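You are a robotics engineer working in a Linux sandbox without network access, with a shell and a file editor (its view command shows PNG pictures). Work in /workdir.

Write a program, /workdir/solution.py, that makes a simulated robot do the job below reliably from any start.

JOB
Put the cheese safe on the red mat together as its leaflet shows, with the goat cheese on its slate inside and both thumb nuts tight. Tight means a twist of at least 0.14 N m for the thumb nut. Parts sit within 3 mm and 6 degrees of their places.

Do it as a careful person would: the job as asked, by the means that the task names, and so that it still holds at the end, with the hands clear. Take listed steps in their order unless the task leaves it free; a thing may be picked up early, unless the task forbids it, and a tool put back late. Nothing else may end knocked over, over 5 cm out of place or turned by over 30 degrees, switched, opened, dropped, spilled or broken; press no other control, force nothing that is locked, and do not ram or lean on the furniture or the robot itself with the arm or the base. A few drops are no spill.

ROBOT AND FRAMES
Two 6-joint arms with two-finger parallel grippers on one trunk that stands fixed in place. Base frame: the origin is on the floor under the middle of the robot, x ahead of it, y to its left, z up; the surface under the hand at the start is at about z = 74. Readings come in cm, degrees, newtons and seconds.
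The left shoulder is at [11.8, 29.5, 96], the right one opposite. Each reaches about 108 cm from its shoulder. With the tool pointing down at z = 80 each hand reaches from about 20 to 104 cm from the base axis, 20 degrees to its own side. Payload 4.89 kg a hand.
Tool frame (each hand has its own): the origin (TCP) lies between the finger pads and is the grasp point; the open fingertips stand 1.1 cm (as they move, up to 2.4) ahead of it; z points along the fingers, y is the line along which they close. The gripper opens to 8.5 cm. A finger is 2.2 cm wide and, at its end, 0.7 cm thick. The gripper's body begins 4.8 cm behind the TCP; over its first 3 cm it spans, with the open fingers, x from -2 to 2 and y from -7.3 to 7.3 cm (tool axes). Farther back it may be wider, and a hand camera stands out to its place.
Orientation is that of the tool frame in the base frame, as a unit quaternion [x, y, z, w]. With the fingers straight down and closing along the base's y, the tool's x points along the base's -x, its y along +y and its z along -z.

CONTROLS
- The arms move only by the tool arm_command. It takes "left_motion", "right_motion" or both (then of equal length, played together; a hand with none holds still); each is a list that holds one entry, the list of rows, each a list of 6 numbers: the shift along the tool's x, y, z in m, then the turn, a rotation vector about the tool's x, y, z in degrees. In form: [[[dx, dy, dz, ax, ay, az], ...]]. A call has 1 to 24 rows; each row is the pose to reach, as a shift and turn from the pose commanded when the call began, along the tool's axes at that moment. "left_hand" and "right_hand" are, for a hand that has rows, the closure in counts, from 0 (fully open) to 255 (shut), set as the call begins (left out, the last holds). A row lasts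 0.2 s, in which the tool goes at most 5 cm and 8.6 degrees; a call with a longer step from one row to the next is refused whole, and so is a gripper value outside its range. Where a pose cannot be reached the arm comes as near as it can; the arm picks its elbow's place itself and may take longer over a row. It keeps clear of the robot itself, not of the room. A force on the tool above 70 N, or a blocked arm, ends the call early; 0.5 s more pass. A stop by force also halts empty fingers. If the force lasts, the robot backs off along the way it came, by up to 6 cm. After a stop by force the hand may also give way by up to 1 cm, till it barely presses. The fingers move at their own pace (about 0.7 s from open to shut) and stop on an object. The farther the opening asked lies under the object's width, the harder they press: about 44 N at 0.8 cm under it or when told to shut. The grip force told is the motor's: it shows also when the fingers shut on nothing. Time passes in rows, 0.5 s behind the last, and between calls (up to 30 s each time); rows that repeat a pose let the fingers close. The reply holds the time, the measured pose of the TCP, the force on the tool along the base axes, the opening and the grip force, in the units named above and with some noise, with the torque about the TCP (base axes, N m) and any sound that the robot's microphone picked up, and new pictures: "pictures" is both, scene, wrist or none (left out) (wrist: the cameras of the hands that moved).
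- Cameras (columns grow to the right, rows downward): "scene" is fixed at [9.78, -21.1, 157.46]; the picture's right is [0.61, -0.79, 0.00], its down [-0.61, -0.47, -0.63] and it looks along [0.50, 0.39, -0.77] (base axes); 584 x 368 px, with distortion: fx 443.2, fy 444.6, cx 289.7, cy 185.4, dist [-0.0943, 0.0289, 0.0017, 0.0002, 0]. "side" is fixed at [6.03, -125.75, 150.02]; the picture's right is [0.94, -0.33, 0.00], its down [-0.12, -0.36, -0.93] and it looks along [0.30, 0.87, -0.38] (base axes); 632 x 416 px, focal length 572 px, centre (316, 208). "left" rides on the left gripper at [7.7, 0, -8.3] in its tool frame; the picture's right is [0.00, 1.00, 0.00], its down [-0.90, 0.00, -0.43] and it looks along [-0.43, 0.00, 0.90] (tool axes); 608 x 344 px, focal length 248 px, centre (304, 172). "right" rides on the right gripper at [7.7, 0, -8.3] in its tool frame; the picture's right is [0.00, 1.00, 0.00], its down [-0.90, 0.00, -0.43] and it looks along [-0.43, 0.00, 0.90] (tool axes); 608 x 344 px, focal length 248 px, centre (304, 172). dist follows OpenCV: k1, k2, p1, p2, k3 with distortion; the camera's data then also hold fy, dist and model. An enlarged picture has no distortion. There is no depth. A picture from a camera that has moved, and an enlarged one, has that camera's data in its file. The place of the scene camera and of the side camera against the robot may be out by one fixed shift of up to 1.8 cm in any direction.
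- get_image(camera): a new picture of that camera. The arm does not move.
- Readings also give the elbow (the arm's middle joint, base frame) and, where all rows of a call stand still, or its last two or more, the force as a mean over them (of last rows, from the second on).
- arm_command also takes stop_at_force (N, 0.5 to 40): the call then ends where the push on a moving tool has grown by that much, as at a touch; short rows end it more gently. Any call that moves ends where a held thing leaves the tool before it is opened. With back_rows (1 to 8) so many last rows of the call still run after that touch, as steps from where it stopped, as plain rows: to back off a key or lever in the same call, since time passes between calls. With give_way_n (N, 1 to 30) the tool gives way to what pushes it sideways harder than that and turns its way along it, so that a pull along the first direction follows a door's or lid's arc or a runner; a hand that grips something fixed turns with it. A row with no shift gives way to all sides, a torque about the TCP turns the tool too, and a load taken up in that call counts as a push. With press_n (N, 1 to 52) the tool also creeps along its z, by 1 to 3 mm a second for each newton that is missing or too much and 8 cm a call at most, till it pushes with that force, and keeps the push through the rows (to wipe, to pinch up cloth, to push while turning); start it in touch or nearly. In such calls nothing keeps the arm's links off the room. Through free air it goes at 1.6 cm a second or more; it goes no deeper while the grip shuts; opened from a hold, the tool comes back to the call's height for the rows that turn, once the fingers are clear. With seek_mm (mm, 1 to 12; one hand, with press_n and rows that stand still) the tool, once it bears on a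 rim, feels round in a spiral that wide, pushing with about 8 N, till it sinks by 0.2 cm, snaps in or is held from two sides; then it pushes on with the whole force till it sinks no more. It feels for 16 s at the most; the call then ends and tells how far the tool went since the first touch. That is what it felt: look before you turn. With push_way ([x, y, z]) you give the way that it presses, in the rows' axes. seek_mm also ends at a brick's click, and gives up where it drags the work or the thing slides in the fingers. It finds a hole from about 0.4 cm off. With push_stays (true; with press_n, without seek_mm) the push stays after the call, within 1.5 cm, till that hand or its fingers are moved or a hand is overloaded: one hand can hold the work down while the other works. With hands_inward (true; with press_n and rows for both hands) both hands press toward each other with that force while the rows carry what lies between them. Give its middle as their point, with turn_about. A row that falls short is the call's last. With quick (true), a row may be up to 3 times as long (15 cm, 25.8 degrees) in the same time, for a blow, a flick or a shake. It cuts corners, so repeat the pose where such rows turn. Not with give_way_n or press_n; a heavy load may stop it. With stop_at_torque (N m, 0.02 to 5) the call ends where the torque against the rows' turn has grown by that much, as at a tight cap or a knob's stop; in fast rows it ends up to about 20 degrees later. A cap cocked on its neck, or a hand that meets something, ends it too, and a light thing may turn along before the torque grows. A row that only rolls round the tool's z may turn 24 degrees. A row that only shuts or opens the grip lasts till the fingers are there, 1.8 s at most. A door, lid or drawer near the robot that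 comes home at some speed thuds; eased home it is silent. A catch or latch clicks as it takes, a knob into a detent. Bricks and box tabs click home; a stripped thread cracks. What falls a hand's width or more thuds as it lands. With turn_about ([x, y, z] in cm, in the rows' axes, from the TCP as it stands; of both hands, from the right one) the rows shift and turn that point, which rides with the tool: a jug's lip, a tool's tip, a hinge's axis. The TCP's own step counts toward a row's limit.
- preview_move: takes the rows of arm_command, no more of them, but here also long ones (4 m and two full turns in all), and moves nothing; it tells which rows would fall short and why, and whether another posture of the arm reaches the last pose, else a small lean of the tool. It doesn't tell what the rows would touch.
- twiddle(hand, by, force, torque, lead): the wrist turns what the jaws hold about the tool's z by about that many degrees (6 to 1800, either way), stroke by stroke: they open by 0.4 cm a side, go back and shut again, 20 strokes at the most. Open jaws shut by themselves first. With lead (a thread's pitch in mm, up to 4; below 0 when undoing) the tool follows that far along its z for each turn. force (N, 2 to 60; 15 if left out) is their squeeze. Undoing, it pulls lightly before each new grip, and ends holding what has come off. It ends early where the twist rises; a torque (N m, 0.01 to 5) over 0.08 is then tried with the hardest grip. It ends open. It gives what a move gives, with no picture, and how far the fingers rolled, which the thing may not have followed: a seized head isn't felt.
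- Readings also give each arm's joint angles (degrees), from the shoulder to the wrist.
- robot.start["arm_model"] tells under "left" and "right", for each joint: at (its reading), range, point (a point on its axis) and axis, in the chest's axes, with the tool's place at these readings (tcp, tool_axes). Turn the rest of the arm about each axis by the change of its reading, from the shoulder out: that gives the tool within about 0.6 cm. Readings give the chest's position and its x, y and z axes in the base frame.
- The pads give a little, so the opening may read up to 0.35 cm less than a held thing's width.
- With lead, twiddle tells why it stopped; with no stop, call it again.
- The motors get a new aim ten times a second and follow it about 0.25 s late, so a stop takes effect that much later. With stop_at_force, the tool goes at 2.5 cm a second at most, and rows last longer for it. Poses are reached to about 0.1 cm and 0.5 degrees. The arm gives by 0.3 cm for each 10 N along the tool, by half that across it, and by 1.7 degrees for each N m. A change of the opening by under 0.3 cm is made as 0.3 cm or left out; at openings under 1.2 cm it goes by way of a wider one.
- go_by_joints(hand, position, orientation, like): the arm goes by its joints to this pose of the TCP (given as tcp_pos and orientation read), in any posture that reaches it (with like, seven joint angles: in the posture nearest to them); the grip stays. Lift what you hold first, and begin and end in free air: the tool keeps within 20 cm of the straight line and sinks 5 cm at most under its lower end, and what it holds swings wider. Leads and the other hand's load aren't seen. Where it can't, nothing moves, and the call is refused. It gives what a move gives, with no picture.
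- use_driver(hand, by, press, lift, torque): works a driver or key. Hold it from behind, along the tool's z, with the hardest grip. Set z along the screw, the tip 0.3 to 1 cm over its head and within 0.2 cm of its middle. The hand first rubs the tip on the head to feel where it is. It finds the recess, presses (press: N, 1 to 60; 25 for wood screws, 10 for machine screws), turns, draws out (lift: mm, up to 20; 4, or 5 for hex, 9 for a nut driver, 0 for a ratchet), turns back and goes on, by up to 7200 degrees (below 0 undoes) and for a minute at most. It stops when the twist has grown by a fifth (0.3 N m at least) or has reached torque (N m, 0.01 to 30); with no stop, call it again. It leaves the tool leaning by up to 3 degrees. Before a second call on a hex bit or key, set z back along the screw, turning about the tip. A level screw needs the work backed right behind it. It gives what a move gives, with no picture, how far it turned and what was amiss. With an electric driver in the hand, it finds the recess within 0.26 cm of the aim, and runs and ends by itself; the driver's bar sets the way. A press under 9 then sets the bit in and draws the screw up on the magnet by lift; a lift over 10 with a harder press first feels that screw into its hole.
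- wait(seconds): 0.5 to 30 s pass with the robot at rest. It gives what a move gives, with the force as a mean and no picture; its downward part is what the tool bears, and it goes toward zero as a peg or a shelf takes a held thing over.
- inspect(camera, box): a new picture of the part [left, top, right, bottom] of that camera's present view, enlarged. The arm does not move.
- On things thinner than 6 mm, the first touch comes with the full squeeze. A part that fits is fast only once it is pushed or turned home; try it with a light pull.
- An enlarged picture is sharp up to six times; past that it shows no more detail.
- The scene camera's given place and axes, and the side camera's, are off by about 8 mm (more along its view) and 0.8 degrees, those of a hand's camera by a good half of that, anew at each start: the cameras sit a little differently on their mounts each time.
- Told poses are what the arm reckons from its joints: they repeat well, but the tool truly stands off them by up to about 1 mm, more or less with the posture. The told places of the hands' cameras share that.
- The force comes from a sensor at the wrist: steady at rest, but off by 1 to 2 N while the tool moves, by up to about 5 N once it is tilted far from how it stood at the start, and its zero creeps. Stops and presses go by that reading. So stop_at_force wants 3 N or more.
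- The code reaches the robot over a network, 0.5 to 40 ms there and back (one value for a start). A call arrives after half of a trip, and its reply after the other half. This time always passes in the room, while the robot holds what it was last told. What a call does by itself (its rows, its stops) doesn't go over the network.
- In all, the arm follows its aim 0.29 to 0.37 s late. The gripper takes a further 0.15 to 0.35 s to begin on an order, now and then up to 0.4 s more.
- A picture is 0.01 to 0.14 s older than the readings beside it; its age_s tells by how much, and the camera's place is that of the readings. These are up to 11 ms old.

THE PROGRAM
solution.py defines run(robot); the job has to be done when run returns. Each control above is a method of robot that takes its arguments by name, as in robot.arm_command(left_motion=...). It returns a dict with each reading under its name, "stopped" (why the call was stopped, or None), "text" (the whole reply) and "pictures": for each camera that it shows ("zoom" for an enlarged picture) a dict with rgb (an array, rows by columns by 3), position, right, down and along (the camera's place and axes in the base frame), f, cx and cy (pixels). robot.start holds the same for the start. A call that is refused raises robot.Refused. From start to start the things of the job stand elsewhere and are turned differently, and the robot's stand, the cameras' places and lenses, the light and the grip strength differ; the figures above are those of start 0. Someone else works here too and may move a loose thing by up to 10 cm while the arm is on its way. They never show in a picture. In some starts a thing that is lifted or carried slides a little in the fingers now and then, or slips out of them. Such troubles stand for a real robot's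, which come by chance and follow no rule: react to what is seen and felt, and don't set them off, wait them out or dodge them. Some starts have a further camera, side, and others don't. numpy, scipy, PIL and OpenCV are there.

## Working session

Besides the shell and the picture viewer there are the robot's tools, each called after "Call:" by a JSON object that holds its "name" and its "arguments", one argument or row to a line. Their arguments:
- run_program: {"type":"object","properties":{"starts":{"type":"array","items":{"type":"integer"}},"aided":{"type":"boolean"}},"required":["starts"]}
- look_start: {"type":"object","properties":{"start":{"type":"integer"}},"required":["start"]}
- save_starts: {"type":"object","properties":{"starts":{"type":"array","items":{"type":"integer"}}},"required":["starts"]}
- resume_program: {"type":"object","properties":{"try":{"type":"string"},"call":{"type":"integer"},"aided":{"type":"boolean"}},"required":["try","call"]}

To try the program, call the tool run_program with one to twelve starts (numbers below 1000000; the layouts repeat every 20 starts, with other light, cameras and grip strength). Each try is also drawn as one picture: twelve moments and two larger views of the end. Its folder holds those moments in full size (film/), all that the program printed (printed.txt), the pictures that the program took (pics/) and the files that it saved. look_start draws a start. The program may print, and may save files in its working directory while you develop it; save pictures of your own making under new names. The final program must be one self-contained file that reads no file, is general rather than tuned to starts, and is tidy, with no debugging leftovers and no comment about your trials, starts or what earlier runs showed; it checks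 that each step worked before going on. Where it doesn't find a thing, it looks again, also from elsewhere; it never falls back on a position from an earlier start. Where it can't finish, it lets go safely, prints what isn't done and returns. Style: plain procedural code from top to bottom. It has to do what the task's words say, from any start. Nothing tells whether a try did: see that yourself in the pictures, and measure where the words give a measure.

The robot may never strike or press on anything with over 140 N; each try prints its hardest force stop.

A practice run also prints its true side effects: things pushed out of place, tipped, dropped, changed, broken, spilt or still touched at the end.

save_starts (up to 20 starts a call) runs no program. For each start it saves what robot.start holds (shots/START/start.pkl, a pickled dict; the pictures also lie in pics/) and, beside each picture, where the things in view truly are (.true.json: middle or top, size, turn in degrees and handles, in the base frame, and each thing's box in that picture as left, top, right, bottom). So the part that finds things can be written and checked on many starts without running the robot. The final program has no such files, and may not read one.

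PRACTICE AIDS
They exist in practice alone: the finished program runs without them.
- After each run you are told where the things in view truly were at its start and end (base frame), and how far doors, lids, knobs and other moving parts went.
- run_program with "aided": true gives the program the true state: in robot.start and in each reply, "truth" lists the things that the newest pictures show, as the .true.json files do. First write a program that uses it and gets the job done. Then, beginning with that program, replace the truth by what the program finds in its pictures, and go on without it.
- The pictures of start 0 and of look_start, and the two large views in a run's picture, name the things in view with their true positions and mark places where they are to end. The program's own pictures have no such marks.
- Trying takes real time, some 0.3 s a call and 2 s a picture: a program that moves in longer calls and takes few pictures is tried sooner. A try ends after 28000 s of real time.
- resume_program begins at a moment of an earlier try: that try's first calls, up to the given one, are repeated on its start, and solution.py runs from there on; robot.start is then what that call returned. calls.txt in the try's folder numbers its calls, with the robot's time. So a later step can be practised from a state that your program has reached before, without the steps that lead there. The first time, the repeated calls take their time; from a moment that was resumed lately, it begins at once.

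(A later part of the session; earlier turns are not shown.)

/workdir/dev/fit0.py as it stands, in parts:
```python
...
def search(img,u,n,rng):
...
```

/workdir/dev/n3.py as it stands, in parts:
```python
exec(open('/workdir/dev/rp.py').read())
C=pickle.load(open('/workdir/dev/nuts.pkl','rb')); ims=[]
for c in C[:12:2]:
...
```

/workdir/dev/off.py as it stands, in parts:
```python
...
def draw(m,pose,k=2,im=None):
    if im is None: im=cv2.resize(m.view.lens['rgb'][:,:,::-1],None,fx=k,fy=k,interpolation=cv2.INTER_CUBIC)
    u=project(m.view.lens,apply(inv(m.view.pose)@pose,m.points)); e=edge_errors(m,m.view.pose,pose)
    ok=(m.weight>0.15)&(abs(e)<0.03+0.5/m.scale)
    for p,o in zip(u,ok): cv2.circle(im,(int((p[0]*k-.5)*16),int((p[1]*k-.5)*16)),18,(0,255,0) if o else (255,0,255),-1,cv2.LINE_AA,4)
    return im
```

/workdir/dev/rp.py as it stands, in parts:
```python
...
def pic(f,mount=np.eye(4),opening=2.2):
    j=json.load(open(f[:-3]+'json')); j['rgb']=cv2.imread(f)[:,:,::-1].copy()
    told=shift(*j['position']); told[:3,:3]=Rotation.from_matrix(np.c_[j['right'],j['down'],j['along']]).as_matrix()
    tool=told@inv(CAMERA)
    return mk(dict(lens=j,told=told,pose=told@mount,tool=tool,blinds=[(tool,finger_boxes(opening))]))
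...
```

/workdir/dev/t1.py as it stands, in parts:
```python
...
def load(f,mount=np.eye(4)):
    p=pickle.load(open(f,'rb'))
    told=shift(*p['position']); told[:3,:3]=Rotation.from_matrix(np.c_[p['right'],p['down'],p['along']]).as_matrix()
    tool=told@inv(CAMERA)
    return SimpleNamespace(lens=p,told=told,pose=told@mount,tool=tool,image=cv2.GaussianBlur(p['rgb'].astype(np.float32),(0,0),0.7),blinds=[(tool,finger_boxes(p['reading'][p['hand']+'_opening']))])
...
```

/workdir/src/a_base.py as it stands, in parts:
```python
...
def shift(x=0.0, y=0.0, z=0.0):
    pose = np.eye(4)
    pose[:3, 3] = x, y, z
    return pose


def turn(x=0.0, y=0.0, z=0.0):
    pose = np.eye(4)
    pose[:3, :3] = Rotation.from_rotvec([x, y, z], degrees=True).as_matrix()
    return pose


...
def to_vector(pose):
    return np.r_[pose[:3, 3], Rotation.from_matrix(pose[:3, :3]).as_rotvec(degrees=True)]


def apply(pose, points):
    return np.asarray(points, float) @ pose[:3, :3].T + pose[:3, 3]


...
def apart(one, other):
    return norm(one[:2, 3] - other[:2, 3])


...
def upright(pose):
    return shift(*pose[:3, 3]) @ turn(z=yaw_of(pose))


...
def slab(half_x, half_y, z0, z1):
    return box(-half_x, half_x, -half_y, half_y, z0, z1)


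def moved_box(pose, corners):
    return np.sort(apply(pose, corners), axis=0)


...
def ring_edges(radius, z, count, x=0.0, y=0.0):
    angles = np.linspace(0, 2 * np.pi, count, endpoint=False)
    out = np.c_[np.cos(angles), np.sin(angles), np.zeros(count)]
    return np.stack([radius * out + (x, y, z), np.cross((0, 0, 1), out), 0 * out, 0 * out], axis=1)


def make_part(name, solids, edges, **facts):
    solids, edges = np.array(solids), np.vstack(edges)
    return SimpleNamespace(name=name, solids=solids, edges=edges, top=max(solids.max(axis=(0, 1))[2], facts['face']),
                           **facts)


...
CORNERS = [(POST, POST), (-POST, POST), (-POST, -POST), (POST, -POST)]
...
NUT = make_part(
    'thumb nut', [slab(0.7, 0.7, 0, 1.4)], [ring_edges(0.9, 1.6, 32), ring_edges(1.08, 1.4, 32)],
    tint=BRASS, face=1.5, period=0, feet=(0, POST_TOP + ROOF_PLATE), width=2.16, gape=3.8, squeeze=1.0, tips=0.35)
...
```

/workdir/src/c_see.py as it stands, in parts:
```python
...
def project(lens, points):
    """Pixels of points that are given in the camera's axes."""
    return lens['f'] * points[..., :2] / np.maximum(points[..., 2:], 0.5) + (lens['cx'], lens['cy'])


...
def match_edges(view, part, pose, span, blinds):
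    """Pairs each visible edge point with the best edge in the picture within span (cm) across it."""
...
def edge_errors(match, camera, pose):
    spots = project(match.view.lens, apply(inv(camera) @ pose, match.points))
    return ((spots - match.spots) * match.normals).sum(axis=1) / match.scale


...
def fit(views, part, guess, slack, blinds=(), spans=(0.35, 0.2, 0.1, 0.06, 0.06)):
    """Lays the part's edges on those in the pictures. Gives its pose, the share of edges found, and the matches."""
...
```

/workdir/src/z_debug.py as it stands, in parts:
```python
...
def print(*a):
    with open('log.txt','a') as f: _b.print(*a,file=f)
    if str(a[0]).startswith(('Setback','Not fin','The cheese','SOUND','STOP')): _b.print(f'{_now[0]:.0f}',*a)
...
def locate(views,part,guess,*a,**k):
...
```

View /tmp/m.png

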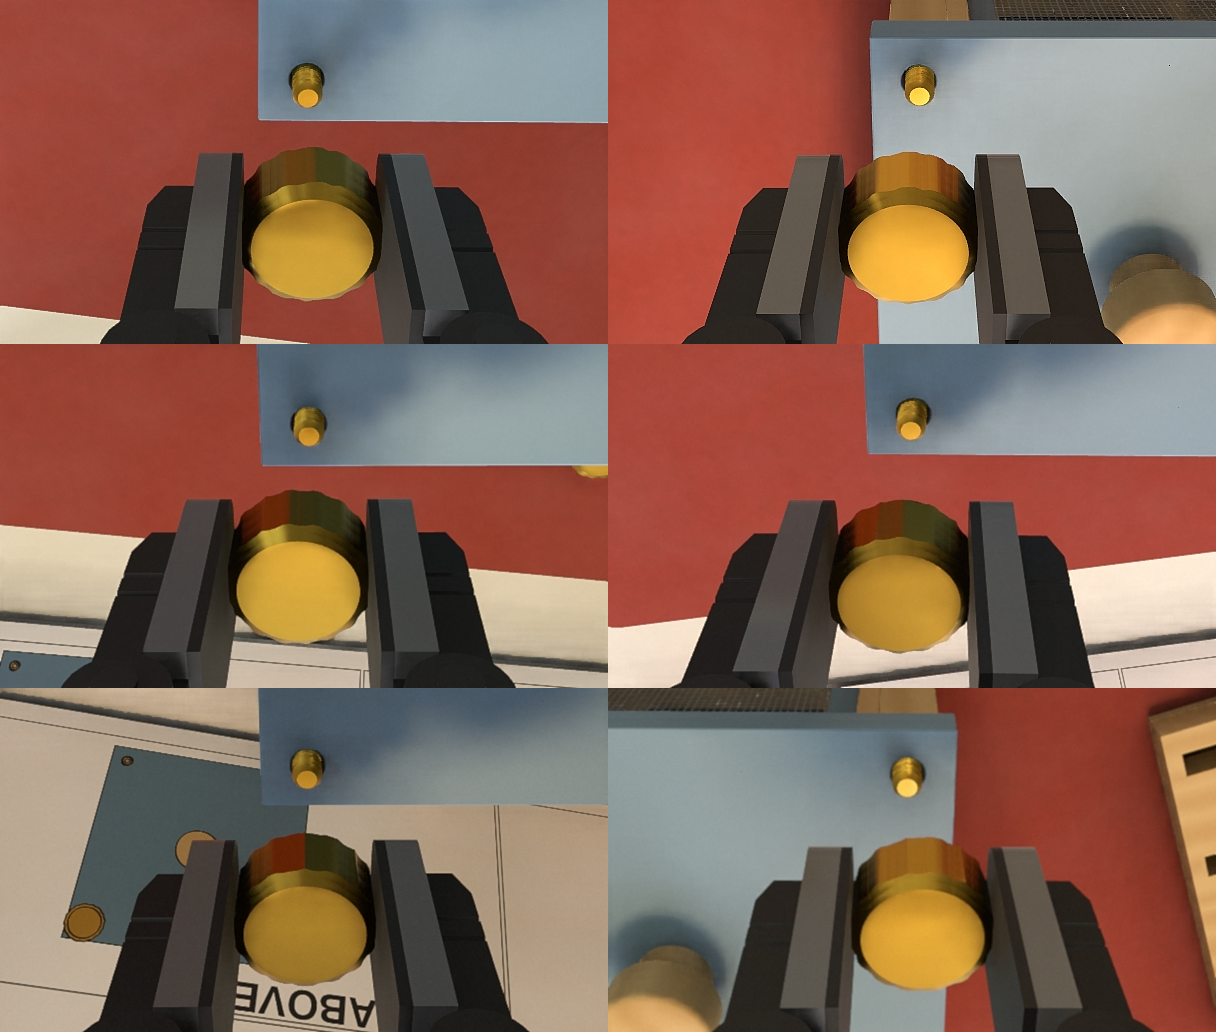

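```bash
cd /workdir; cat > dev/n4.py <<'E'
exec(open('/workdir/dev/rp.py').read())
C=pickle.load(open('/workdir/dev/nuts.pkl','rb')); ims=[]
def STUDP(r): return make_part('stud',[slab(.1,.1,-.5,-.1)],[ring_edges(r,0,32)],face=0,period=0)
for c in C:
    v=pic(c['zoom'],c['M']); s=min((c['roof']@shift(x,y,1.6) for x,y in CORNERS),key=lambda p:apart(p,c['nut']))
    s=upright(s); out=[]
    for r in(.17,.18,.19,.2,.21):
        P=STUDP(r); p,sh=locate([v],P,s,.25,0,(.2,.2,.02,.01,.01,.01))
        _,_,ms=fit([v],P,p,(.2,.2,.02,.01,.01,.01),(),(.06,))
        e=edge_errors(ms[0],v.pose,p); out.append((round(float(np.median(e)),3),round(sh,2)))
        if r==.19: best=p,ms
    p,ms=best
    print(c['d'][-2:],c['hand'][0],to_vector(inv(s)@p)[:3],out)
    im=draw(ms[0],p,3); u=(3*project(v.lens,apply(inv(v.pose),s[:3,3]))).astype(int)
    ims.append(np.pad(im,((120,120),(120,120),(0,0)))[u[1]+15:u[1]+195,u[0]+30:u[0]+210])
ims+=[ims[0]*0]*(-len(ims)%7)
cv2.imwrite('/tmp/m.png',np.vstack([np.hstack(ims[i:i+7]) for i in range(0,len(ims),7)]))
E
python dev/n4.py
```

```text
26 r [-0.061  0.012  0.001] [(0.027, np.float64(0.69)), (0.019, np.float64(1.0)), (0.01, np.float64(1.0)), (0.0, np.float64(1.0)), (-0.009, np.float64(1.0))]
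26 r [-0.003  0.058  0.002] [(0.028, np.float64(1.0)), (0.02, np.float64(1.0)), (0.011, np.float64(1.0)), (0.001, np.float64(1.0)), (-0.009, np.float64(1.0))]
27 r [-0.005 -0.074  0.001] [(0.026, np.float64(0.84)), (0.018, np.float64(1.0)), (0.009, np.float64(1.0)), (-0.001, np.float64(1.0)), (-0.01, np.float64(1.0))]
27 l [0.045 0.038 0.001] [(0.031, np.float64(0.72)), (0.021, np.float64(1.0)), (0.012, np.float64(1.0)), (0.002, np.float64(1.0)), (-0.007, np.float64(1.0))]
28 r [-0.066 -0.13   0.001] [(0.029, np.float64(0.78)), (0.02, np.float64(1.0)), (0.012, np.float64(1.0)), (0.002, np.float64(1.0)), (-0.007, np.float64(1.0))]
28 l [-0.032  0.082  0.002] [(0.032, np.float64(0.62)), (0.023, np.float64(1.0)), (0.013, np.float64(1.0)), (0.003, np.float64(1.0)), (-0.006, np.float64(1.0))]
29 r [-0.025 -0.045  0.001] [(0.03, np.float64(0.97)), (0.02, np.float64(1.0)), (0.01, np.float64(1.0)), (0.001, np.float64(1.0)), (-0.009, np.float64(1.0))]
29 l [ 0.095 -0.045  0.001] [(0.03, np.float64(1.0)), (0.02, np.float64(1.0)), (0.011, np.float64(1.0)), (0.002, np.float64(1.0)), (-0.007, np.float64(1.0))]
30 r [-0.028 -0.082  0.001] [(0.027, np.float64(0.62)), (0.022, np.float64(1.0)), (0.012, np.float64(1.0)), (0.003, np.float64(1.0)), (-0.006, np.float64(1.0))]
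31 r [-0.034 -0.089  0.001] [(0.026, np.float64(0.62)), (0.02, np.float64(1.0)), (0.011, np.float64(1.0)), (0.001, np.float64(1.0)), (-0.008, np.float64(1.0))]
31 l [ 0.063 -0.007  0.001] [(0.033, np.float64(0.66)), (0.02, np.float64(1.0)), (0.012, np.float64(1.0)), (0.003, np.float64(1.0)), (-0.006, np.float64(1.0))]
32 r [-0.05  -0.068  0.001] [(0.03, np.float64(0.72)), (0.019, np.float64(1.0)), (0.01, np.float64(1.0)), (0.001, np.float64(1.0)), (-0.008, np.float64(1.0))]
32 l [ 0.017 -0.007  0.001] [(0.03, np.float64(0.69)), (0.02, np.float64(1.0)), (0.011, np.float64(1.0)), (0.002, np.float64(1.0)), (-0.008, np.float64(1.0))]
33 r [-0.137 -0.006  0.001] [(0.029, np.float64(0.75)), (0.018, np.float64(1.0)), (0.009, np.float64(1.0)), (-0.0, np.float64(1.0)), (-0.009, np.float64(1.0))]
33 l [ 0.086 -0.061  0.001] [(0.029, np.float64(1.0)), (0.017, np.float64(1.0)), (0.008, np.float64(1.0)), (-0.001, np.float64(1.0)), (-0.011, np.float64(1.0))]
34 r [-0.08  -0.09   0.001] [(0.026, np.float64(0.88)), (0.018, np.float64(1.0)), (0.009, np.float64(1.0)), (-0.001, np.float64(1.0)), (-0.009, np.float64(1.0))]
34 r [0.024 0.078 0.002] [(0.025, np.float64(0.88)), (0.019, np.float64(1.0)), (0.009, np.float64(1.0)), (-0.0, np.float64(1.0)), (-0.01, np.float64(1.0))]
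35 r [-0.086 -0.066  0.001] [(0.025, np.float64(0.69)), (0.018, np.float64(1.0)), (0.01, np.float64(1.0)), (0.001, np.float64(1.0)), (-0.009, np.float64(1.0))]
35 r [ 0.019 -0.016  0.001] [(0.026, np.float64(0.94)), (0.015, np.float64(1.0)), (0.006, np.float64(1.0)), (-0.002, np.float64(1.0)), (-0.012, np.float64(1.0))]
37 l [-0.113 -0.057  0.001] [(0.023, np.float64(0.69)), (0.018, np.float64(0.91)), (0.011, np.float64(0.97)), (0.003, np.float64(0.97)), (-0.003, np.float64(0.97))]
37 l [-0.043  0.005  0.001] [(0.024, np.float64(1.0)), (0.016, np.float64(1.0)), (0.007, np.float64(1.0)), (-0.002, np.float64(1.0)), (-0.012, np.float64(1.0))]
```

View /tmp/m.png

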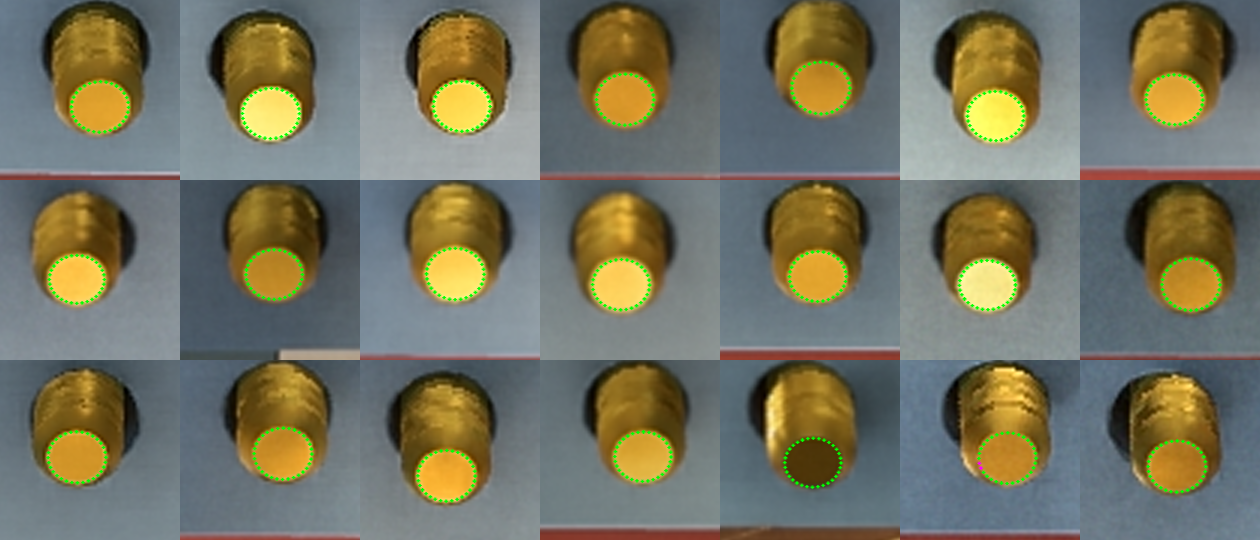

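```bash
cd /workdir; cat > dev/n5.py <<'E'
exec(open('/workdir/dev/rp.py').read())
C=pickle.load(open('/workdir/dev/nuts.pkl','rb')); ims=[]
def NP(edges): return make_part('nut',[slab(0.7, 0.7, 0, 1.4)],edges,face=1.5,period=0)
TOP=NP([ring_edges(.9,1.6,48)])
for c in C:
    v=pic(c['zoom'],c['M']); g=v.tool@shift(z=2.75)@turn(y=180)
    p,sh,ms=fit([v],TOP,c['nut']@inv(turn(*to_vector(inv(g)@c['nut'])[3:])),(.4,.04,.3,.01,.01,.01),(),(.1,.06,.06))
    p0=to_vector(inv(g)@p); e=edge_errors(ms[0],v.pose,p)
    p2,sh2,ms2=fit([v],TOP,p,(.4,.04,.3,.01,4,.01),(),(.06,.06))
    out=[]
    for r,z in((1.08,1.4),(1.08,0.0),(1.08,.1)):
        R=NP([ring_edges(r,z,64)]); R.solids=np.array([moved_box(turn(),slab(.75,.75,0.05,1.4)),slab(1.0,.4,.05,1.4),slab(.4,1.0,.05,1.4)])
        m=match_edges(v,R,p,.12,()); e=edge_errors(m,v.pose,p); front=apply(inv(v.tool)@p,m.points)[:,0]>.5
        out.append((round(float(np.median(e[front])),3),round(float(np.median(e[~front])),3)))
    print(c['d'][-2:],c['hand'][0],p0[:3],round(sh,2),'free tilt',to_vector(inv(g)@p2)[[0,2,4]],out)
    im=cv2.resize(v.lens['rgb'][:,:,::-1],None,fx=2,fy=2,interpolation=cv2.INTER_CUBIC)
    for r,z in((.9,1.6),(1.08,1.4),(1.08,0)):
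        for u in project(v.lens,apply(inv(v.pose)@p,ring_edges(r,z,48)[:,0])): cv2.circle(im,(int((u[0]*2-.5)*16),int((u[1]*2-.5)*16)),18,(0,255,0),-1,cv2.LINE_AA,4)
    u=(2*project(v.lens,apply(inv(v.pose)@p,(0,0,.8)))).astype(int)
    ims.append(np.pad(im,((200,200),(200,200),(0,0)))[u[1]+20:u[1]+380,u[0]+20:u[0]+380])
ims=ims[::2][:8]
cv2.imwrite('/tmp/m.png',np.vstack([np.hstack(ims[i:i+4]) for i in range(0,len(ims),4)]))
E
python dev/n5.py
```

```text
26 r [-0.042 -0.005  0.015] 0.94 free tilt [ 0.022 -0.04  -0.816] [(-0.012, 0.014), (-0.009, 0.049), (-0.013, -0.011)]
26 r [ 0.01  -0.004  0.045] 1.0 free tilt [0.003 0.05  0.115] [(-0.027, 0.015), (0.006, 0.057), (0.014, 0.064)]
27 r [ 0.035 -0.01  -0.006] 0.92 free tilt [ 0.081 -0.043 -0.595] [(-0.012, 0.018), (-0.01, 0.026), (-0.019, -0.099)]
27 l [-0.052 -0.018  0.072] 0.9 free tilt [ 0.045  0.023 -1.885] [(-0.01, 0.014), (0.012, 0.068), (0.012, -0.026)]
28 r [-0.135  0.003  0.054] 0.9 free tilt [-0.025 -0.021 -1.802] [(-0.008, -0.016), (0.02, 0.041), (-0.004, nan)]
28 l [-0.063 -0.011 -0.013] 0.98 free tilt [-0.034 -0.038 -0.345] [(-0.019, 0.024), (0.015, 0.08), (0.011, 0.071)]
29 r [-0.064  0.024  0.191] 0.94 free tilt [ 0.026  0.126 -1.208] [(-0.026, 0.001), (0.022, 0.066), (0.001, 0.048)]
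29 l [ 0.088  0.002 -0.006] 0.94 free tilt [0.071 0.007 0.188] [(-0.022, 0.017), (0.006, 0.054), (-0.019, 0.083)]
30 r [-0.128  0.012  0.113] 0.92 free tilt [-0.014  0.026 -1.532] [(-0.014, 0.008), (-0.004, 0.046), (0.009, nan)]
31 r [ 0.041 -0.021  0.021] 0.98 free tilt [0.005 0.044 0.644] [(-0.015, 0.012), (-0.017, 0.028), (-0.01, -0.09)]
31 l [-0.097  0.026  0.105] 0.94 free tilt [-0.071  0.083 -0.371] [(-0.026, 0.009), (-0.006, 0.04), (-0.0, 0.032)]
32 r [-0.136 -0.019  0.103] 0.94 free tilt [-0.038  0.037 -1.483] [(-0.022, 0.009), (0.006, 0.048), (0.016, nan)]
32 l [-0.001  0.006 -0.037] 1.0 free tilt [-0.005 -0.034  0.048] [(-0.014, -0.004), (0.016, 0.077), (-0.004, 0.075)]
33 r [-0.005  0.019  0.132] 0.92 free tilt [ 0.108  0.06  -1.947] [(-0.02, 0.007), (-0.005, 0.081), (-0.012, 0.07)]
33 l [-0.065 -0.014  0.153] 0.96 free tilt [ 0.082  0.043 -2.112] [(-0.024, 0.009), (-0.015, 0.072), (0.007, 0.062)]
34 r [-0.157 -0.03   0.162] 0.92 free tilt [-0.001  0.036 -2.313] [(-0.015, -0.007), (0.018, 0.04), (-0.009, -0.065)]
34 r [-0.001 -0.031  0.069] 0.88 free tilt [-0.006  0.057  0.3  ] [(-0.02, 0.01), (-0.015, 0.066), (-0.023, -0.073)]
35 r [ 0.036  0.013 -0.025] 0.98 free tilt [ 0.026 -0.018  0.132] [(-0.016, 0.016), (0.002, 0.034), (0.023, 0.034)]
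35 r [-0.088  0.002  0.101] 0.9 free tilt [-0.065  0.08  -0.237] [(-0.016, 0.007), (-0.004, nan), (0.026, nan)]
37 l [-0.013  0.007 -0.086] 0.98 free tilt [-0.033 -0.07   0.289] [(-0.012, -0.006), (0.02, -0.021), (-0.036, 0.003)]
37 l [-0.052 -0.01   0.139] 0.92 free tilt [ 0.017  0.089 -1.083] [(-0.01, -0.011), (0.004, 0.074), (-0.025, -0.026)]
numpy/_core/fromnumeric.py:3860: RuntimeWarning: Mean of empty slice.
  return _methods._mean(a, axis=axis, dtype=dtype,
numpy/_core/_methods.py:144: RuntimeWarning: invalid value encountered in scalar divide
  ret = ret.dtype.type(ret / rcount)
```

View /tmp/m.png

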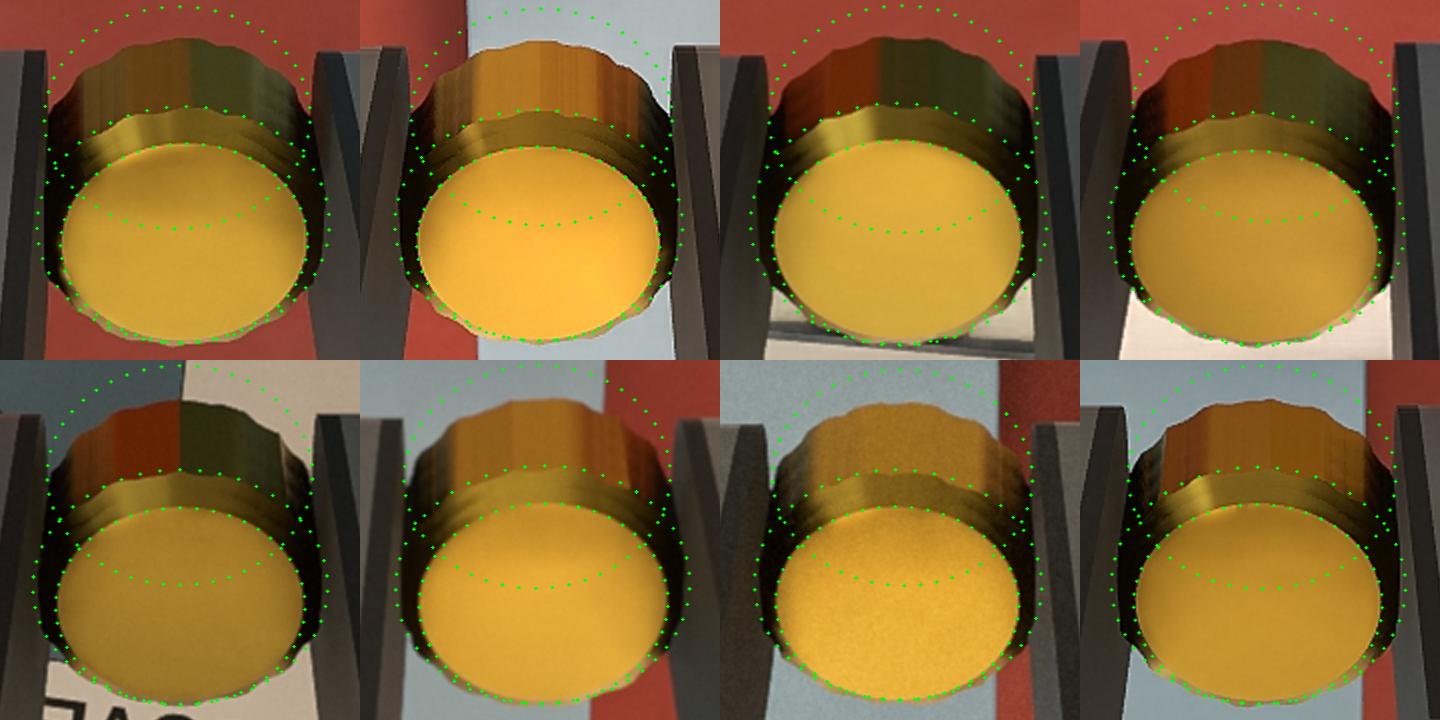

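```bash
cd /workdir; for p in slate cheese panel roof "thumb nut"; do echo "$p: $(grep -h "^sits $p" runs/018_*/log.txt | awk '{print $NF}' | sort -n | tr '\n' ' ')"; done; grep -h "^sits slate" runs/018_start38/log.txt; python - <<'E'
import re,glob,numpy as np
np.set_printoptions(precision=2,suppress=True,linewidth=200)
for d in sorted(glob.glob('/workdir/runs/018_*')):
    part=None
    for l in open(d+'/log.txt'):
        if l.startswith('grip'): part=l.split()[1]
        if l.startswith('in hand'):
            v=np.array(re.search(r'\[(.*?)\]',l)[1].split(),float); sh=float(l.split()[-1])
            if abs(v[:3]).max()>.25 or abs(v[3:]).max()>2.6 or sh<.7: print(d[-2:],part,v,sh)
import json
for s in range(20):
    f=glob.glob(f'/workdir/shots/{s}/pics/*scene*.true.json')+glob.glob(f'/workdir/shots/{s+100}/pics/*scene*.true.json')
    if f:
        T=json.load(open(f[0])); T=T if isinstance(T,list) else T.get('things',T)
        print(s,[(t['centre'][:2],t['yaw']) for t in T if t['name']=='cheese safe frame'],end='; ')
E
head -c 600 runs/018_start26/calls.txt
```

```text
slate: 0.48 0.54 0.74 0.82 0.94 0.94 0.94 0.94 0.95 0.95 0.96 0.96 0.96 0.97 0.97 
cheese: 0.08 0.13 0.34 0.36 0.43 0.44 0.46 0.46 0.46 0.46 0.49 0.51 0.52 0.53 0.54 0.54 0.54 0.54 0.54 0.54 0.55 0.55 0.56 0.57 0.58 0.61 0.66 0.81 0.82 0.85 0.85 0.88 0.88 0.91 0.92 0.94 0.97 
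panel: 0.75 0.75 0.75 0.78 0.79 0.79 0.8 0.8 0.8 0.81 0.81 0.81 0.81 0.81 0.81 0.81 0.81 0.82 0.82 0.83 0.83 0.83 0.84 0.84 0.85 0.85 0.85 0.85 0.85 0.85 0.86 0.87 0.88 0.88 0.88 0.88 0.88 0.89 0.89 0.89 0.9 0.9 0.91 0.93 0.95 
roof: 0.77 0.89 0.9 0.9 0.91 0.91 0.94 0.95 0.96 0.97 0.97 
thumb nut: 0.0 0.15 0.2 0.26 0.32 0.77 0.78 0.82 0.83 0.84 0.84 0.84 0.85 0.85 0.85 0.85 0.85 0.86 0.86 0.87 0.87 0.88 0.89 0.89 0.89 0.89 0.9 0.9 0.9 0.91 0.91 0.91 0.91 0.91 0.92 0.92 0.92 0.92 0.92 0.92 0.92 0.93 0.93 0.93 0.93 0.94 0.94 0.94 0.94 0.94 0.95 0.95 0.95 0.95 0.95 0.95 0.95 0.95 0.95 0.96 0.96 0.97 1.0 
sits slate [ 0.15 -0.14 -0.33 -0.19 -0.02  0.22] 0.48
sits slate [ 0.06 -0.04 -0.16 -0.07  0.01  0.15] 0.74
28 roof [-0.08 -0.   -1.08 -0.04  0.03  0.22] 0.87
29 slate [ 0.02 -0.   -0.27  0.07  0.15 -0.01] 0.91
29 slate [ 0.02 -0.   -0.27  0.11  0.04 -0.02] 0.91
29 panel [-0.08 -0.03  0.32 -0.17 -0.41  0.02] 0.92
29 panel [-0.01 -0.01 -0.61 -0.01  0.09 -0.01] 0.9
29 roof [0.24 0.01 0.09 0.07 3.41 0.38] 0.35
29 roof [0.15 0.03 0.1  0.12 3.72 0.18] 0.36
34 panel [ 0.29 -0.    0.84  0.36 -3.43 -0.02] 0.87
37 slate [-0.03  0.01 -0.65  0.07 -0.05 -0.05] 0.89
37 slate [-0.02  0.01 -0.66  0.09 -0.1  -0.04] 0.82
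37 panel [-0.03  0.02  0.72  0.33  0.37 -0.21] 0.96
37 panel [-0.04  0.03  0.69  0.42  0.41 -0.22] 0.9
37 panel [-0.02  0.02  0.55  0.26  0.64 -0.21] 0.93
37 panel [-0.02  0.02  0.58  0.34  0.53 -0.22] 0.89
37 panel [ 0.    0.02  0.4   0.17  0.81 -0.26] 0.94
38 cheese [ 0.29 -0.   -1.01  0.08  0.17 -0.  ] 0.95
38 cheese [ 0.29 -0.   -1.01  0.1   0.06 -0.  ] 0.91
38 cheese [ 0.64  0.02 -1.08  0.11 -0.12 -0.  ] 0.98
38 cheese [ 0.65  0.02 -1.08  0.2  -0.24 -0.  ] 0.94
38 cheese [ 0.7   0.02 -1.05  0.08  0.11 -0.  ] 0.98
38 cheese [ 0.69  0.03 -1.04  0.19  0.08 -0.  ] 0.95
38 cheese [ 0.8  -0.01 -1.01 -0.01  2.08  0.  ] 0.73
38 cheese [ 0.81 -0.01 -1.03 -0.03  2.04  0.  ] 0.66
38 cheese [ 0.71  0.02 -0.95  0.06 -0.38  0.  ] 0.97
38 cheese [ 0.71  0.02 -0.95  0.11 -0.37  0.  ] 0.93
0 [([59.1, 4.6], -97.0)]; 1 [([62.1, -2.0], -85.0)]; 2 [([61.2, 6.0], -88.0)]; 3 [([70.2, -4.5], 170.0)]; 4 [([60.2, -0.1], -102.0)]; 5 [([55.8, 5.3], -96.0)]; 6 [([51.8, -6.4], -81.0)]; 7 [([59.4, -1.7], 164.0)]; 8 [([63.4, -4.4], -84.0)]; 9 [([57.1, 3.2], -99.0)]; 10 [([66.8, -11.0], 101.0)]; 11 [([72.3, 2.8], -100.0)]; 12 [([58.4, 0.4], -82.0)]; 13 [([60.9, 4.8], -92.0)]; 14 [([59.0, -7.1], -90.0)]; 15 [([56.5, 4.8], -98.0)]; 16 [([83.7, 1.4], -2.0)]; 17 [([64.4, 5.7], -80.0)]; 18 [([66.8, 4.3], -92.0)]; 19 [([71.0, 8.2], -112.0)]; 1 3.1 s arm_command
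2 6.0 s arm_command
3 9.0 s arm_command
4 9.0 s get_image
5 10.9 s arm_command
6 11.0 s get_image
7 12.9 s arm_command
8 12.9 s get_image
9 16.8 s arm_command
10 19.6 s arm_command
11 19.6 s get_image
12 21.5 s arm_command
13 21.6 s get_image
14 23.5 s arm_command
15 23.5 s get_image
16 27.2 s arm_command
17 33.1 s arm_command
18 34.7 s arm_command
19 37.3 s arm_command
20 37.3 s inspect
21 40.4 s arm_command
22 40.4 s inspect
23 43.5 s arm_command
24 43.5 s inspect
25 46.6 s arm_command
26 46.7 s inspect
27 49.8 s arm_command
28 49.8 s inspect
29 52.9 s arm_command
30 53.0
```

```bash
cd /workdir; grep "^sits cheese" runs/018_*/log.txt | grep -v start38; grep -n -B8 -A6 "askew" runs/018_start29/log.txt | cut -c1-170 | head -60
```

```text
runs/018_start26/log.txt:sits cheese [-0.07 -0.03  0.03 -0.19 -0.06 -0.  ] 0.94
runs/018_start27/log.txt:sits cheese [-0.   -0.    0.01 -0.13 -0.13 -0.  ] 0.97
runs/018_start28/log.txt:sits cheese [-0.02  0.03  0.01 -0.04 -0.   -0.  ] 0.88
runs/018_start29/log.txt:sits cheese [ 0.03 -0.02 -0.01 -0.11 -0.05 -0.  ] 0.66
runs/018_start30/log.txt:sits cheese [ 0.01 -0.02 -0.01 -0.04  0.15 -0.  ] 0.85
runs/018_start31/log.txt:sits cheese [ 0.17 -0.2  -0.   -0.01 -0.01 -0.  ] 0.13
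runs/018_start31/log.txt:sits cheese [ 0.56  0.05  0.05 -0.04  0.14 -0.  ] 0.08
runs/018_start31/log.txt:sits cheese [ 0.02 -0.05 -0.01 -0.09 -0.17 -0.  ] 0.81
runs/018_start32/log.txt:sits cheese [ 0.   -0.1   0.03 -0.01 -0.1   0.  ] 0.88
runs/018_start33/log.txt:sits cheese [ 0.01 -0.04  0.02 -0.03 -0.13 -0.  ] 0.82
runs/018_start34/log.txt:sits cheese [ 0.01 -0.03  0.01 -0.15  0.16 -0.  ] 0.91
runs/018_start35/log.txt:sits cheese [ 0.01 -0.06  0.08 -0.43 -0.12 -0.  ] 0.85
runs/018_start37/log.txt:sits cheese [-0.    0.03 -0.01 -0.25  0.13  0.  ] 0.92
94-SURVEY 3 [ 57.07   3.31 -99.47] [('roof', [38.0, -11.2, 74.0, 9.9]), ('thumb nut', [62.5, -16.2, 74.0, 0.0]), ('thumb nut', [48.2, 17.0, 74.0, 0.0])]
95-  [046 t=619 roof 0.29/0.18 n=209 [ 57.2    2.46  83.81   0.     0.   -99.51]]
96-  [047 t=630 roof 0.32/0.17 n=254 [  57.62    3.74   83.8     0.      0.   -100.66]]
97-grip roof left [ 38.   -11.25  74.     9.88] roll -33 clear 3.0
98-  [048 t=642 roof 0.94/0.94 n=128 [ 38.04 -11.36  73.96   0.01  -0.13  11.  ]]
99-  [049 t=647 roof 0.95/0.92 n=85 [ 38.07 -11.41  73.97   0.08  -0.1   11.13]]
100-  [050 t=669 roof 0.35/0.31 n=207 [60.59  2.8  87.43  0.4   3.53 -8.96]]
101-in hand [0.24 0.01 0.09 0.07 3.41 0.38] 0.35
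102:Setback: the roof is askew in the fingers
103-SURVEY 4 [ 57.07   3.31 -99.47] [('roof', [38.0, -11.5, 74.0, 13.8]), ('thumb nut', [62.5, -16.2, 74.0, 0.0]), ('thumb nut', [48.2, 17.0, 74.0, 0.0])]
104-  [051 t=742 roof 0.26/0.19 n=243 [ 57.26   2.46  83.8   -0.     0.   -99.02]]
105-  [052 t=753 roof 0.30/0.16 n=276 [ 57.63   3.68  83.81  -0.    -0.   -99.52]]
106-grip roof left [ 38.   -11.5   74.    13.84] roll -29 clear 3.0
107-  [053 t=765 roof 0.94/0.94 n=128 [ 38.01 -11.5   73.96   0.1   -0.07  14.73]]
108-  [054 t=770 roof 0.92/0.92 n=86 [ 38.02 -11.5   74.    -0.     0.02  14.68]]
109-  [055 t=787 roof 0.36/0.32 n=206 [60.54  2.88 87.42  0.64  3.68 -9.16]]
110-in hand [0.15 0.03 0.1  0.12 3.72 0.18] 0.36
111:Setback: the roof is askew in the fingers
112-SURVEY 5 [ 57.07   3.31 -99.47] [('roof', [37.8, -11.5, 74.0, 19.8]), ('thumb nut', [62.5, -16.0, 74.0, 0.0]), ('thumb nut', [48.2, 17.0, 74.0, 0.0])]
113-  [056 t=859 roof 0.29/0.18 n=244 [ 57.22   2.46  83.81   0.    -0.   -99.47]]
114-  [057 t=870 roof 0.30/0.17 n=277 [ 57.65   3.69  83.8   -0.     0.   -99.84]]
115-grip roof left [ 37.75 -11.5   74.    19.77] roll -23 clear 3.0
116-  [058 t=881 roof 0.94/0.92 n=128 [ 37.9  -11.58  73.96   0.12  -0.26  20.14]]
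117-  [059 t=886 roof 0.92/0.92 n=85 [ 37.9  -11.63  73.98   0.13   0.16  20.03]]
```

```bash
cd /workdir; sed -n 84,94p runs/018_start29/log.txt | cut -c1-170; sed -n 118,124p runs/018_start29/log.txt | cut -c1-170; python - <<'E'
import cv2,numpy as np
d='/workdir/runs/018_start29/'
cv2.imwrite('/tmp/m.png',np.vstack([cv2.imread(d+f'fit{k:03d}_roof.jpg') for k in (50,55,60)]))
E
```

```text
lowered False [-0.04 -0.03  0.51 -0.45  0.05 -0.14]
  [042 t=551 frame 0.86/0.86 n=624 [ 57.07   3.31  74.    -0.02   0.02 -99.47]]
  [043 t=551 panel 0.80/0.78 n=198 [ 56.26  -1.89  75.15  -0.59  -0.25 171.  ]]
sits panel [-0.03  0.03 -0.06 -0.19  0.4   0.47] 0.8
grip roof left [ 38.   -11.5   74.    11.86] roll -31 clear 3.0
  [044 t=562 roof 0.97/0.97 n=128 [ 38.02 -11.46  73.96   0.06  -0.05  11.58]]
  [045 t=567 roof 0.94/0.93 n=86 [ 38.03 -11.52  73.97   0.16  -0.08  11.74]]
SOUND 576.6 thud
STOP 576.6 stopped in row 8 (left hand): the held thing left the tool; the commanded pose is now the measured one [37.96, -11.59, 94.08]
Setback: the roof slipped out of the fingers
SURVEY 3 [ 57.07   3.31 -99.47] [('roof', [38.0, -11.2, 74.0, 9.9]), ('thumb nut', [62.5, -16.2, 74.0, 0.0]), ('thumb nut', [48.2, 17.0, 74.0, 0.0])]
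  [060 t=907 roof 0.88/0.79 n=165 [ 60.26   2.7   87.16   0.32   0.33 -11.54]]
in hand [-0.02 -0.03 -0.14  0.15  0.32 -1.9 ] 0.88
  [061 t=907 frame 0.93/0.93 n=308 [ 57.1    3.31  74.    -0.06   0.07 -99.49]]
lowered False [ 0.04  0.    0.05  0.14  0.24 -0.09]
  [062 t=940 roof 0.95/0.94 n=221 [ 57.11   3.37  83.81  -0.     0.03 -99.73]]
  [063 t=940 roof 0.96/0.96 n=206 [ 57.11   3.36  83.82   0.05   0.18 -99.71]]
sits roof [ 0.01 -0.    0.   -0.07  0.12  0.02] 0.96
```

View /tmp/m.png

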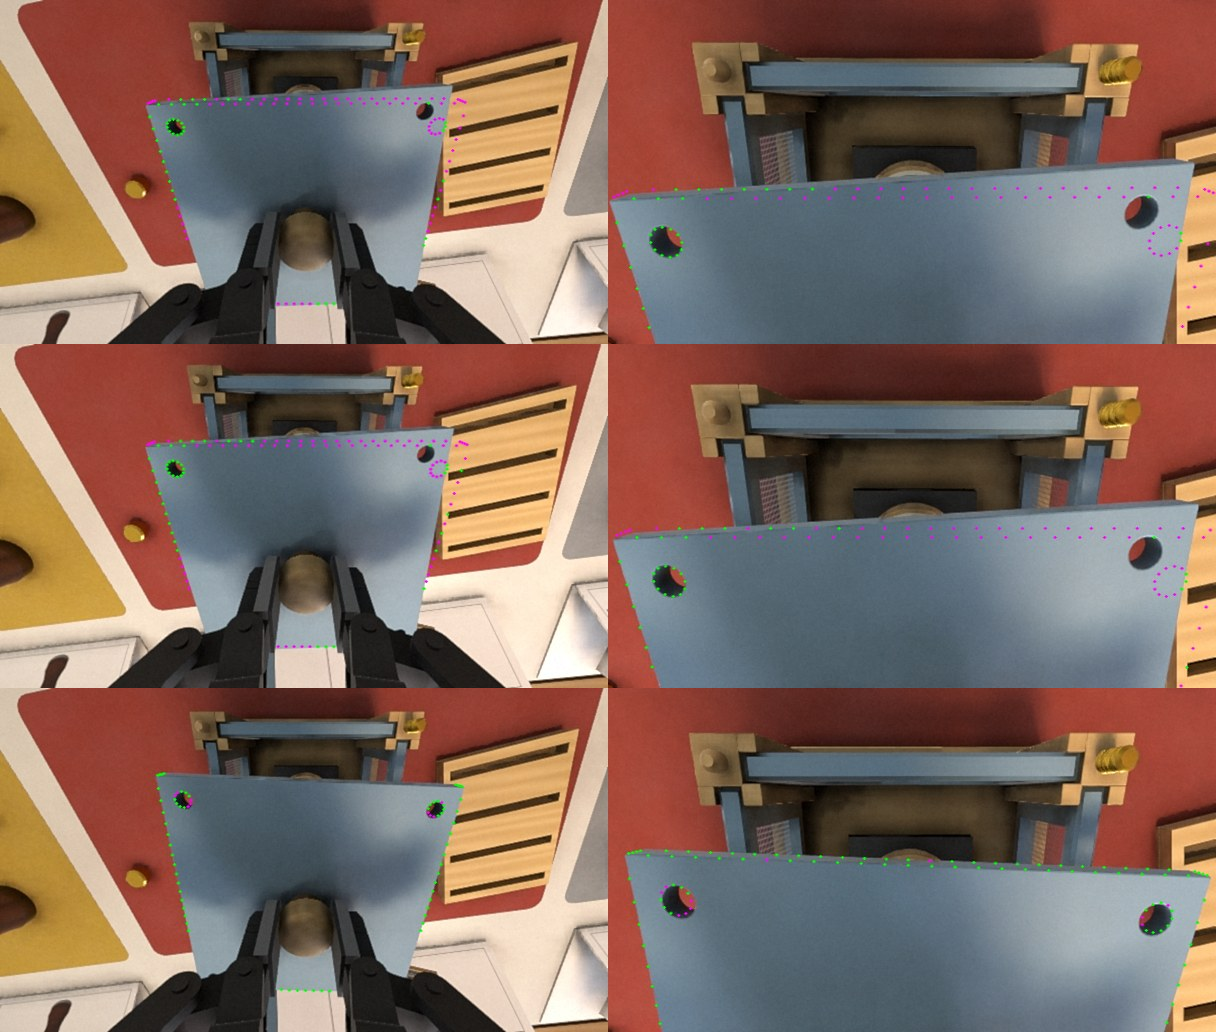

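```bash
cd /workdir; cat > dev/n6.py <<'E'
exec(open('/workdir/dev/rp.py').read())
C=pickle.load(open('/workdir/dev/nuts.pkl','rb'))
def NP(edges,cut=9,sol=[slab(0.7, 0.7, 0, 1.4)]):
    e=np.vstack(edges); return make_part('nut',sol,[e[e[:,0,0]<cut]],face=1.5,period=0)
S=[slab(.75,.75,0,1.39),slab(1,.38,0,1.39),slab(.38,1,0,1.39)]
V={'now':NUT,'top':NP([ring_edges(.9,1.6,48)]),'near':NP([ring_edges(.9,1.6,48)],.45)}
for z in (.4,.45,.5): V[f'n3 {z}']=NP([ring_edges(.9,1.6,48),ring_edges(1.07,1.4,32),ring_edges(1.07,z,32)],.45,S)
V['all3']=NP([ring_edges(.9,1.6,32),ring_edges(1.07,1.4,32),ring_edges(1.07,.45,32)],9,S)
R={k:[] for k in V}
for c in C:
    v=pic(c['zoom'],c['M']); w=pic(c['wide'],c['M']); g=v.tool@shift(z=2.75)@turn(y=180)
    for k,P in V.items():
        p,sh=locate([w,v],P,g,1.8,8,(.4,.04,.3,.3,.01 if k=='near' else 4,.3),(),1)
        R[k].append([*apply(inv(g)@p,(0,0,1.6))-(0,0,1.6),to_vector(inv(g)@p)[4],sh])
for k in V:
    a=np.array(R[k]); d=a-np.array(R['near']); print(k,'mean',a.mean(0),'sd',a.std(0),'vs near',d.mean(0)[:3],d.std(0)[:3],'min share',a[:,4].min())
E
python dev/n6.py
```

```text
now mean [-0.004 -0.002  0.018 -0.718  0.929] sd [0.049 0.014 0.05  0.885 0.023] vs near [0.004 0.    0.014] [0.033 0.003 0.037] min share 0.8879310344827587
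top mean [-0.008 -0.002  0.021 -1.119  0.964] sd [0.051 0.015 0.048 1.056 0.023] vs near [-0.     0.     0.017] [0.029 0.002 0.039] min share 0.90625
near mean [-0.008 -0.002  0.004  0.     0.984] sd [0.047 0.014 0.051 1.658 0.021] vs near [0. 0. 0.] [0. 0. 0.] min share 0.90625
n3 0.4 mean [ 0.018 -0.002  0.001 -2.15   0.95 ] sd [0.052 0.014 0.056 0.327 0.018] vs near [ 0.026 -0.    -0.002] [0.034 0.002 0.04 ] min share 0.9166666666666666
n3 0.45 mean [-0.    -0.002  0.011 -0.94   0.954] sd [0.047 0.014 0.052 0.367 0.018] vs near [0.008 0.    0.007] [0.024 0.001 0.027] min share 0.925
n3 0.5 mean [-0.023 -0.002  0.028  0.319  0.952] sd [0.043 0.014 0.042 0.365 0.019] vs near [-0.015 -0.     0.024] [0.026 0.001 0.023] min share 0.9083333333333333
all3 mean [-0.011 -0.002  0.03  -1.     0.942] sd [0.049 0.014 0.057 0.433 0.019] vs near [-0.003  0.     0.027] [0.039 0.002 0.052] min share 0.9014084507042254
```

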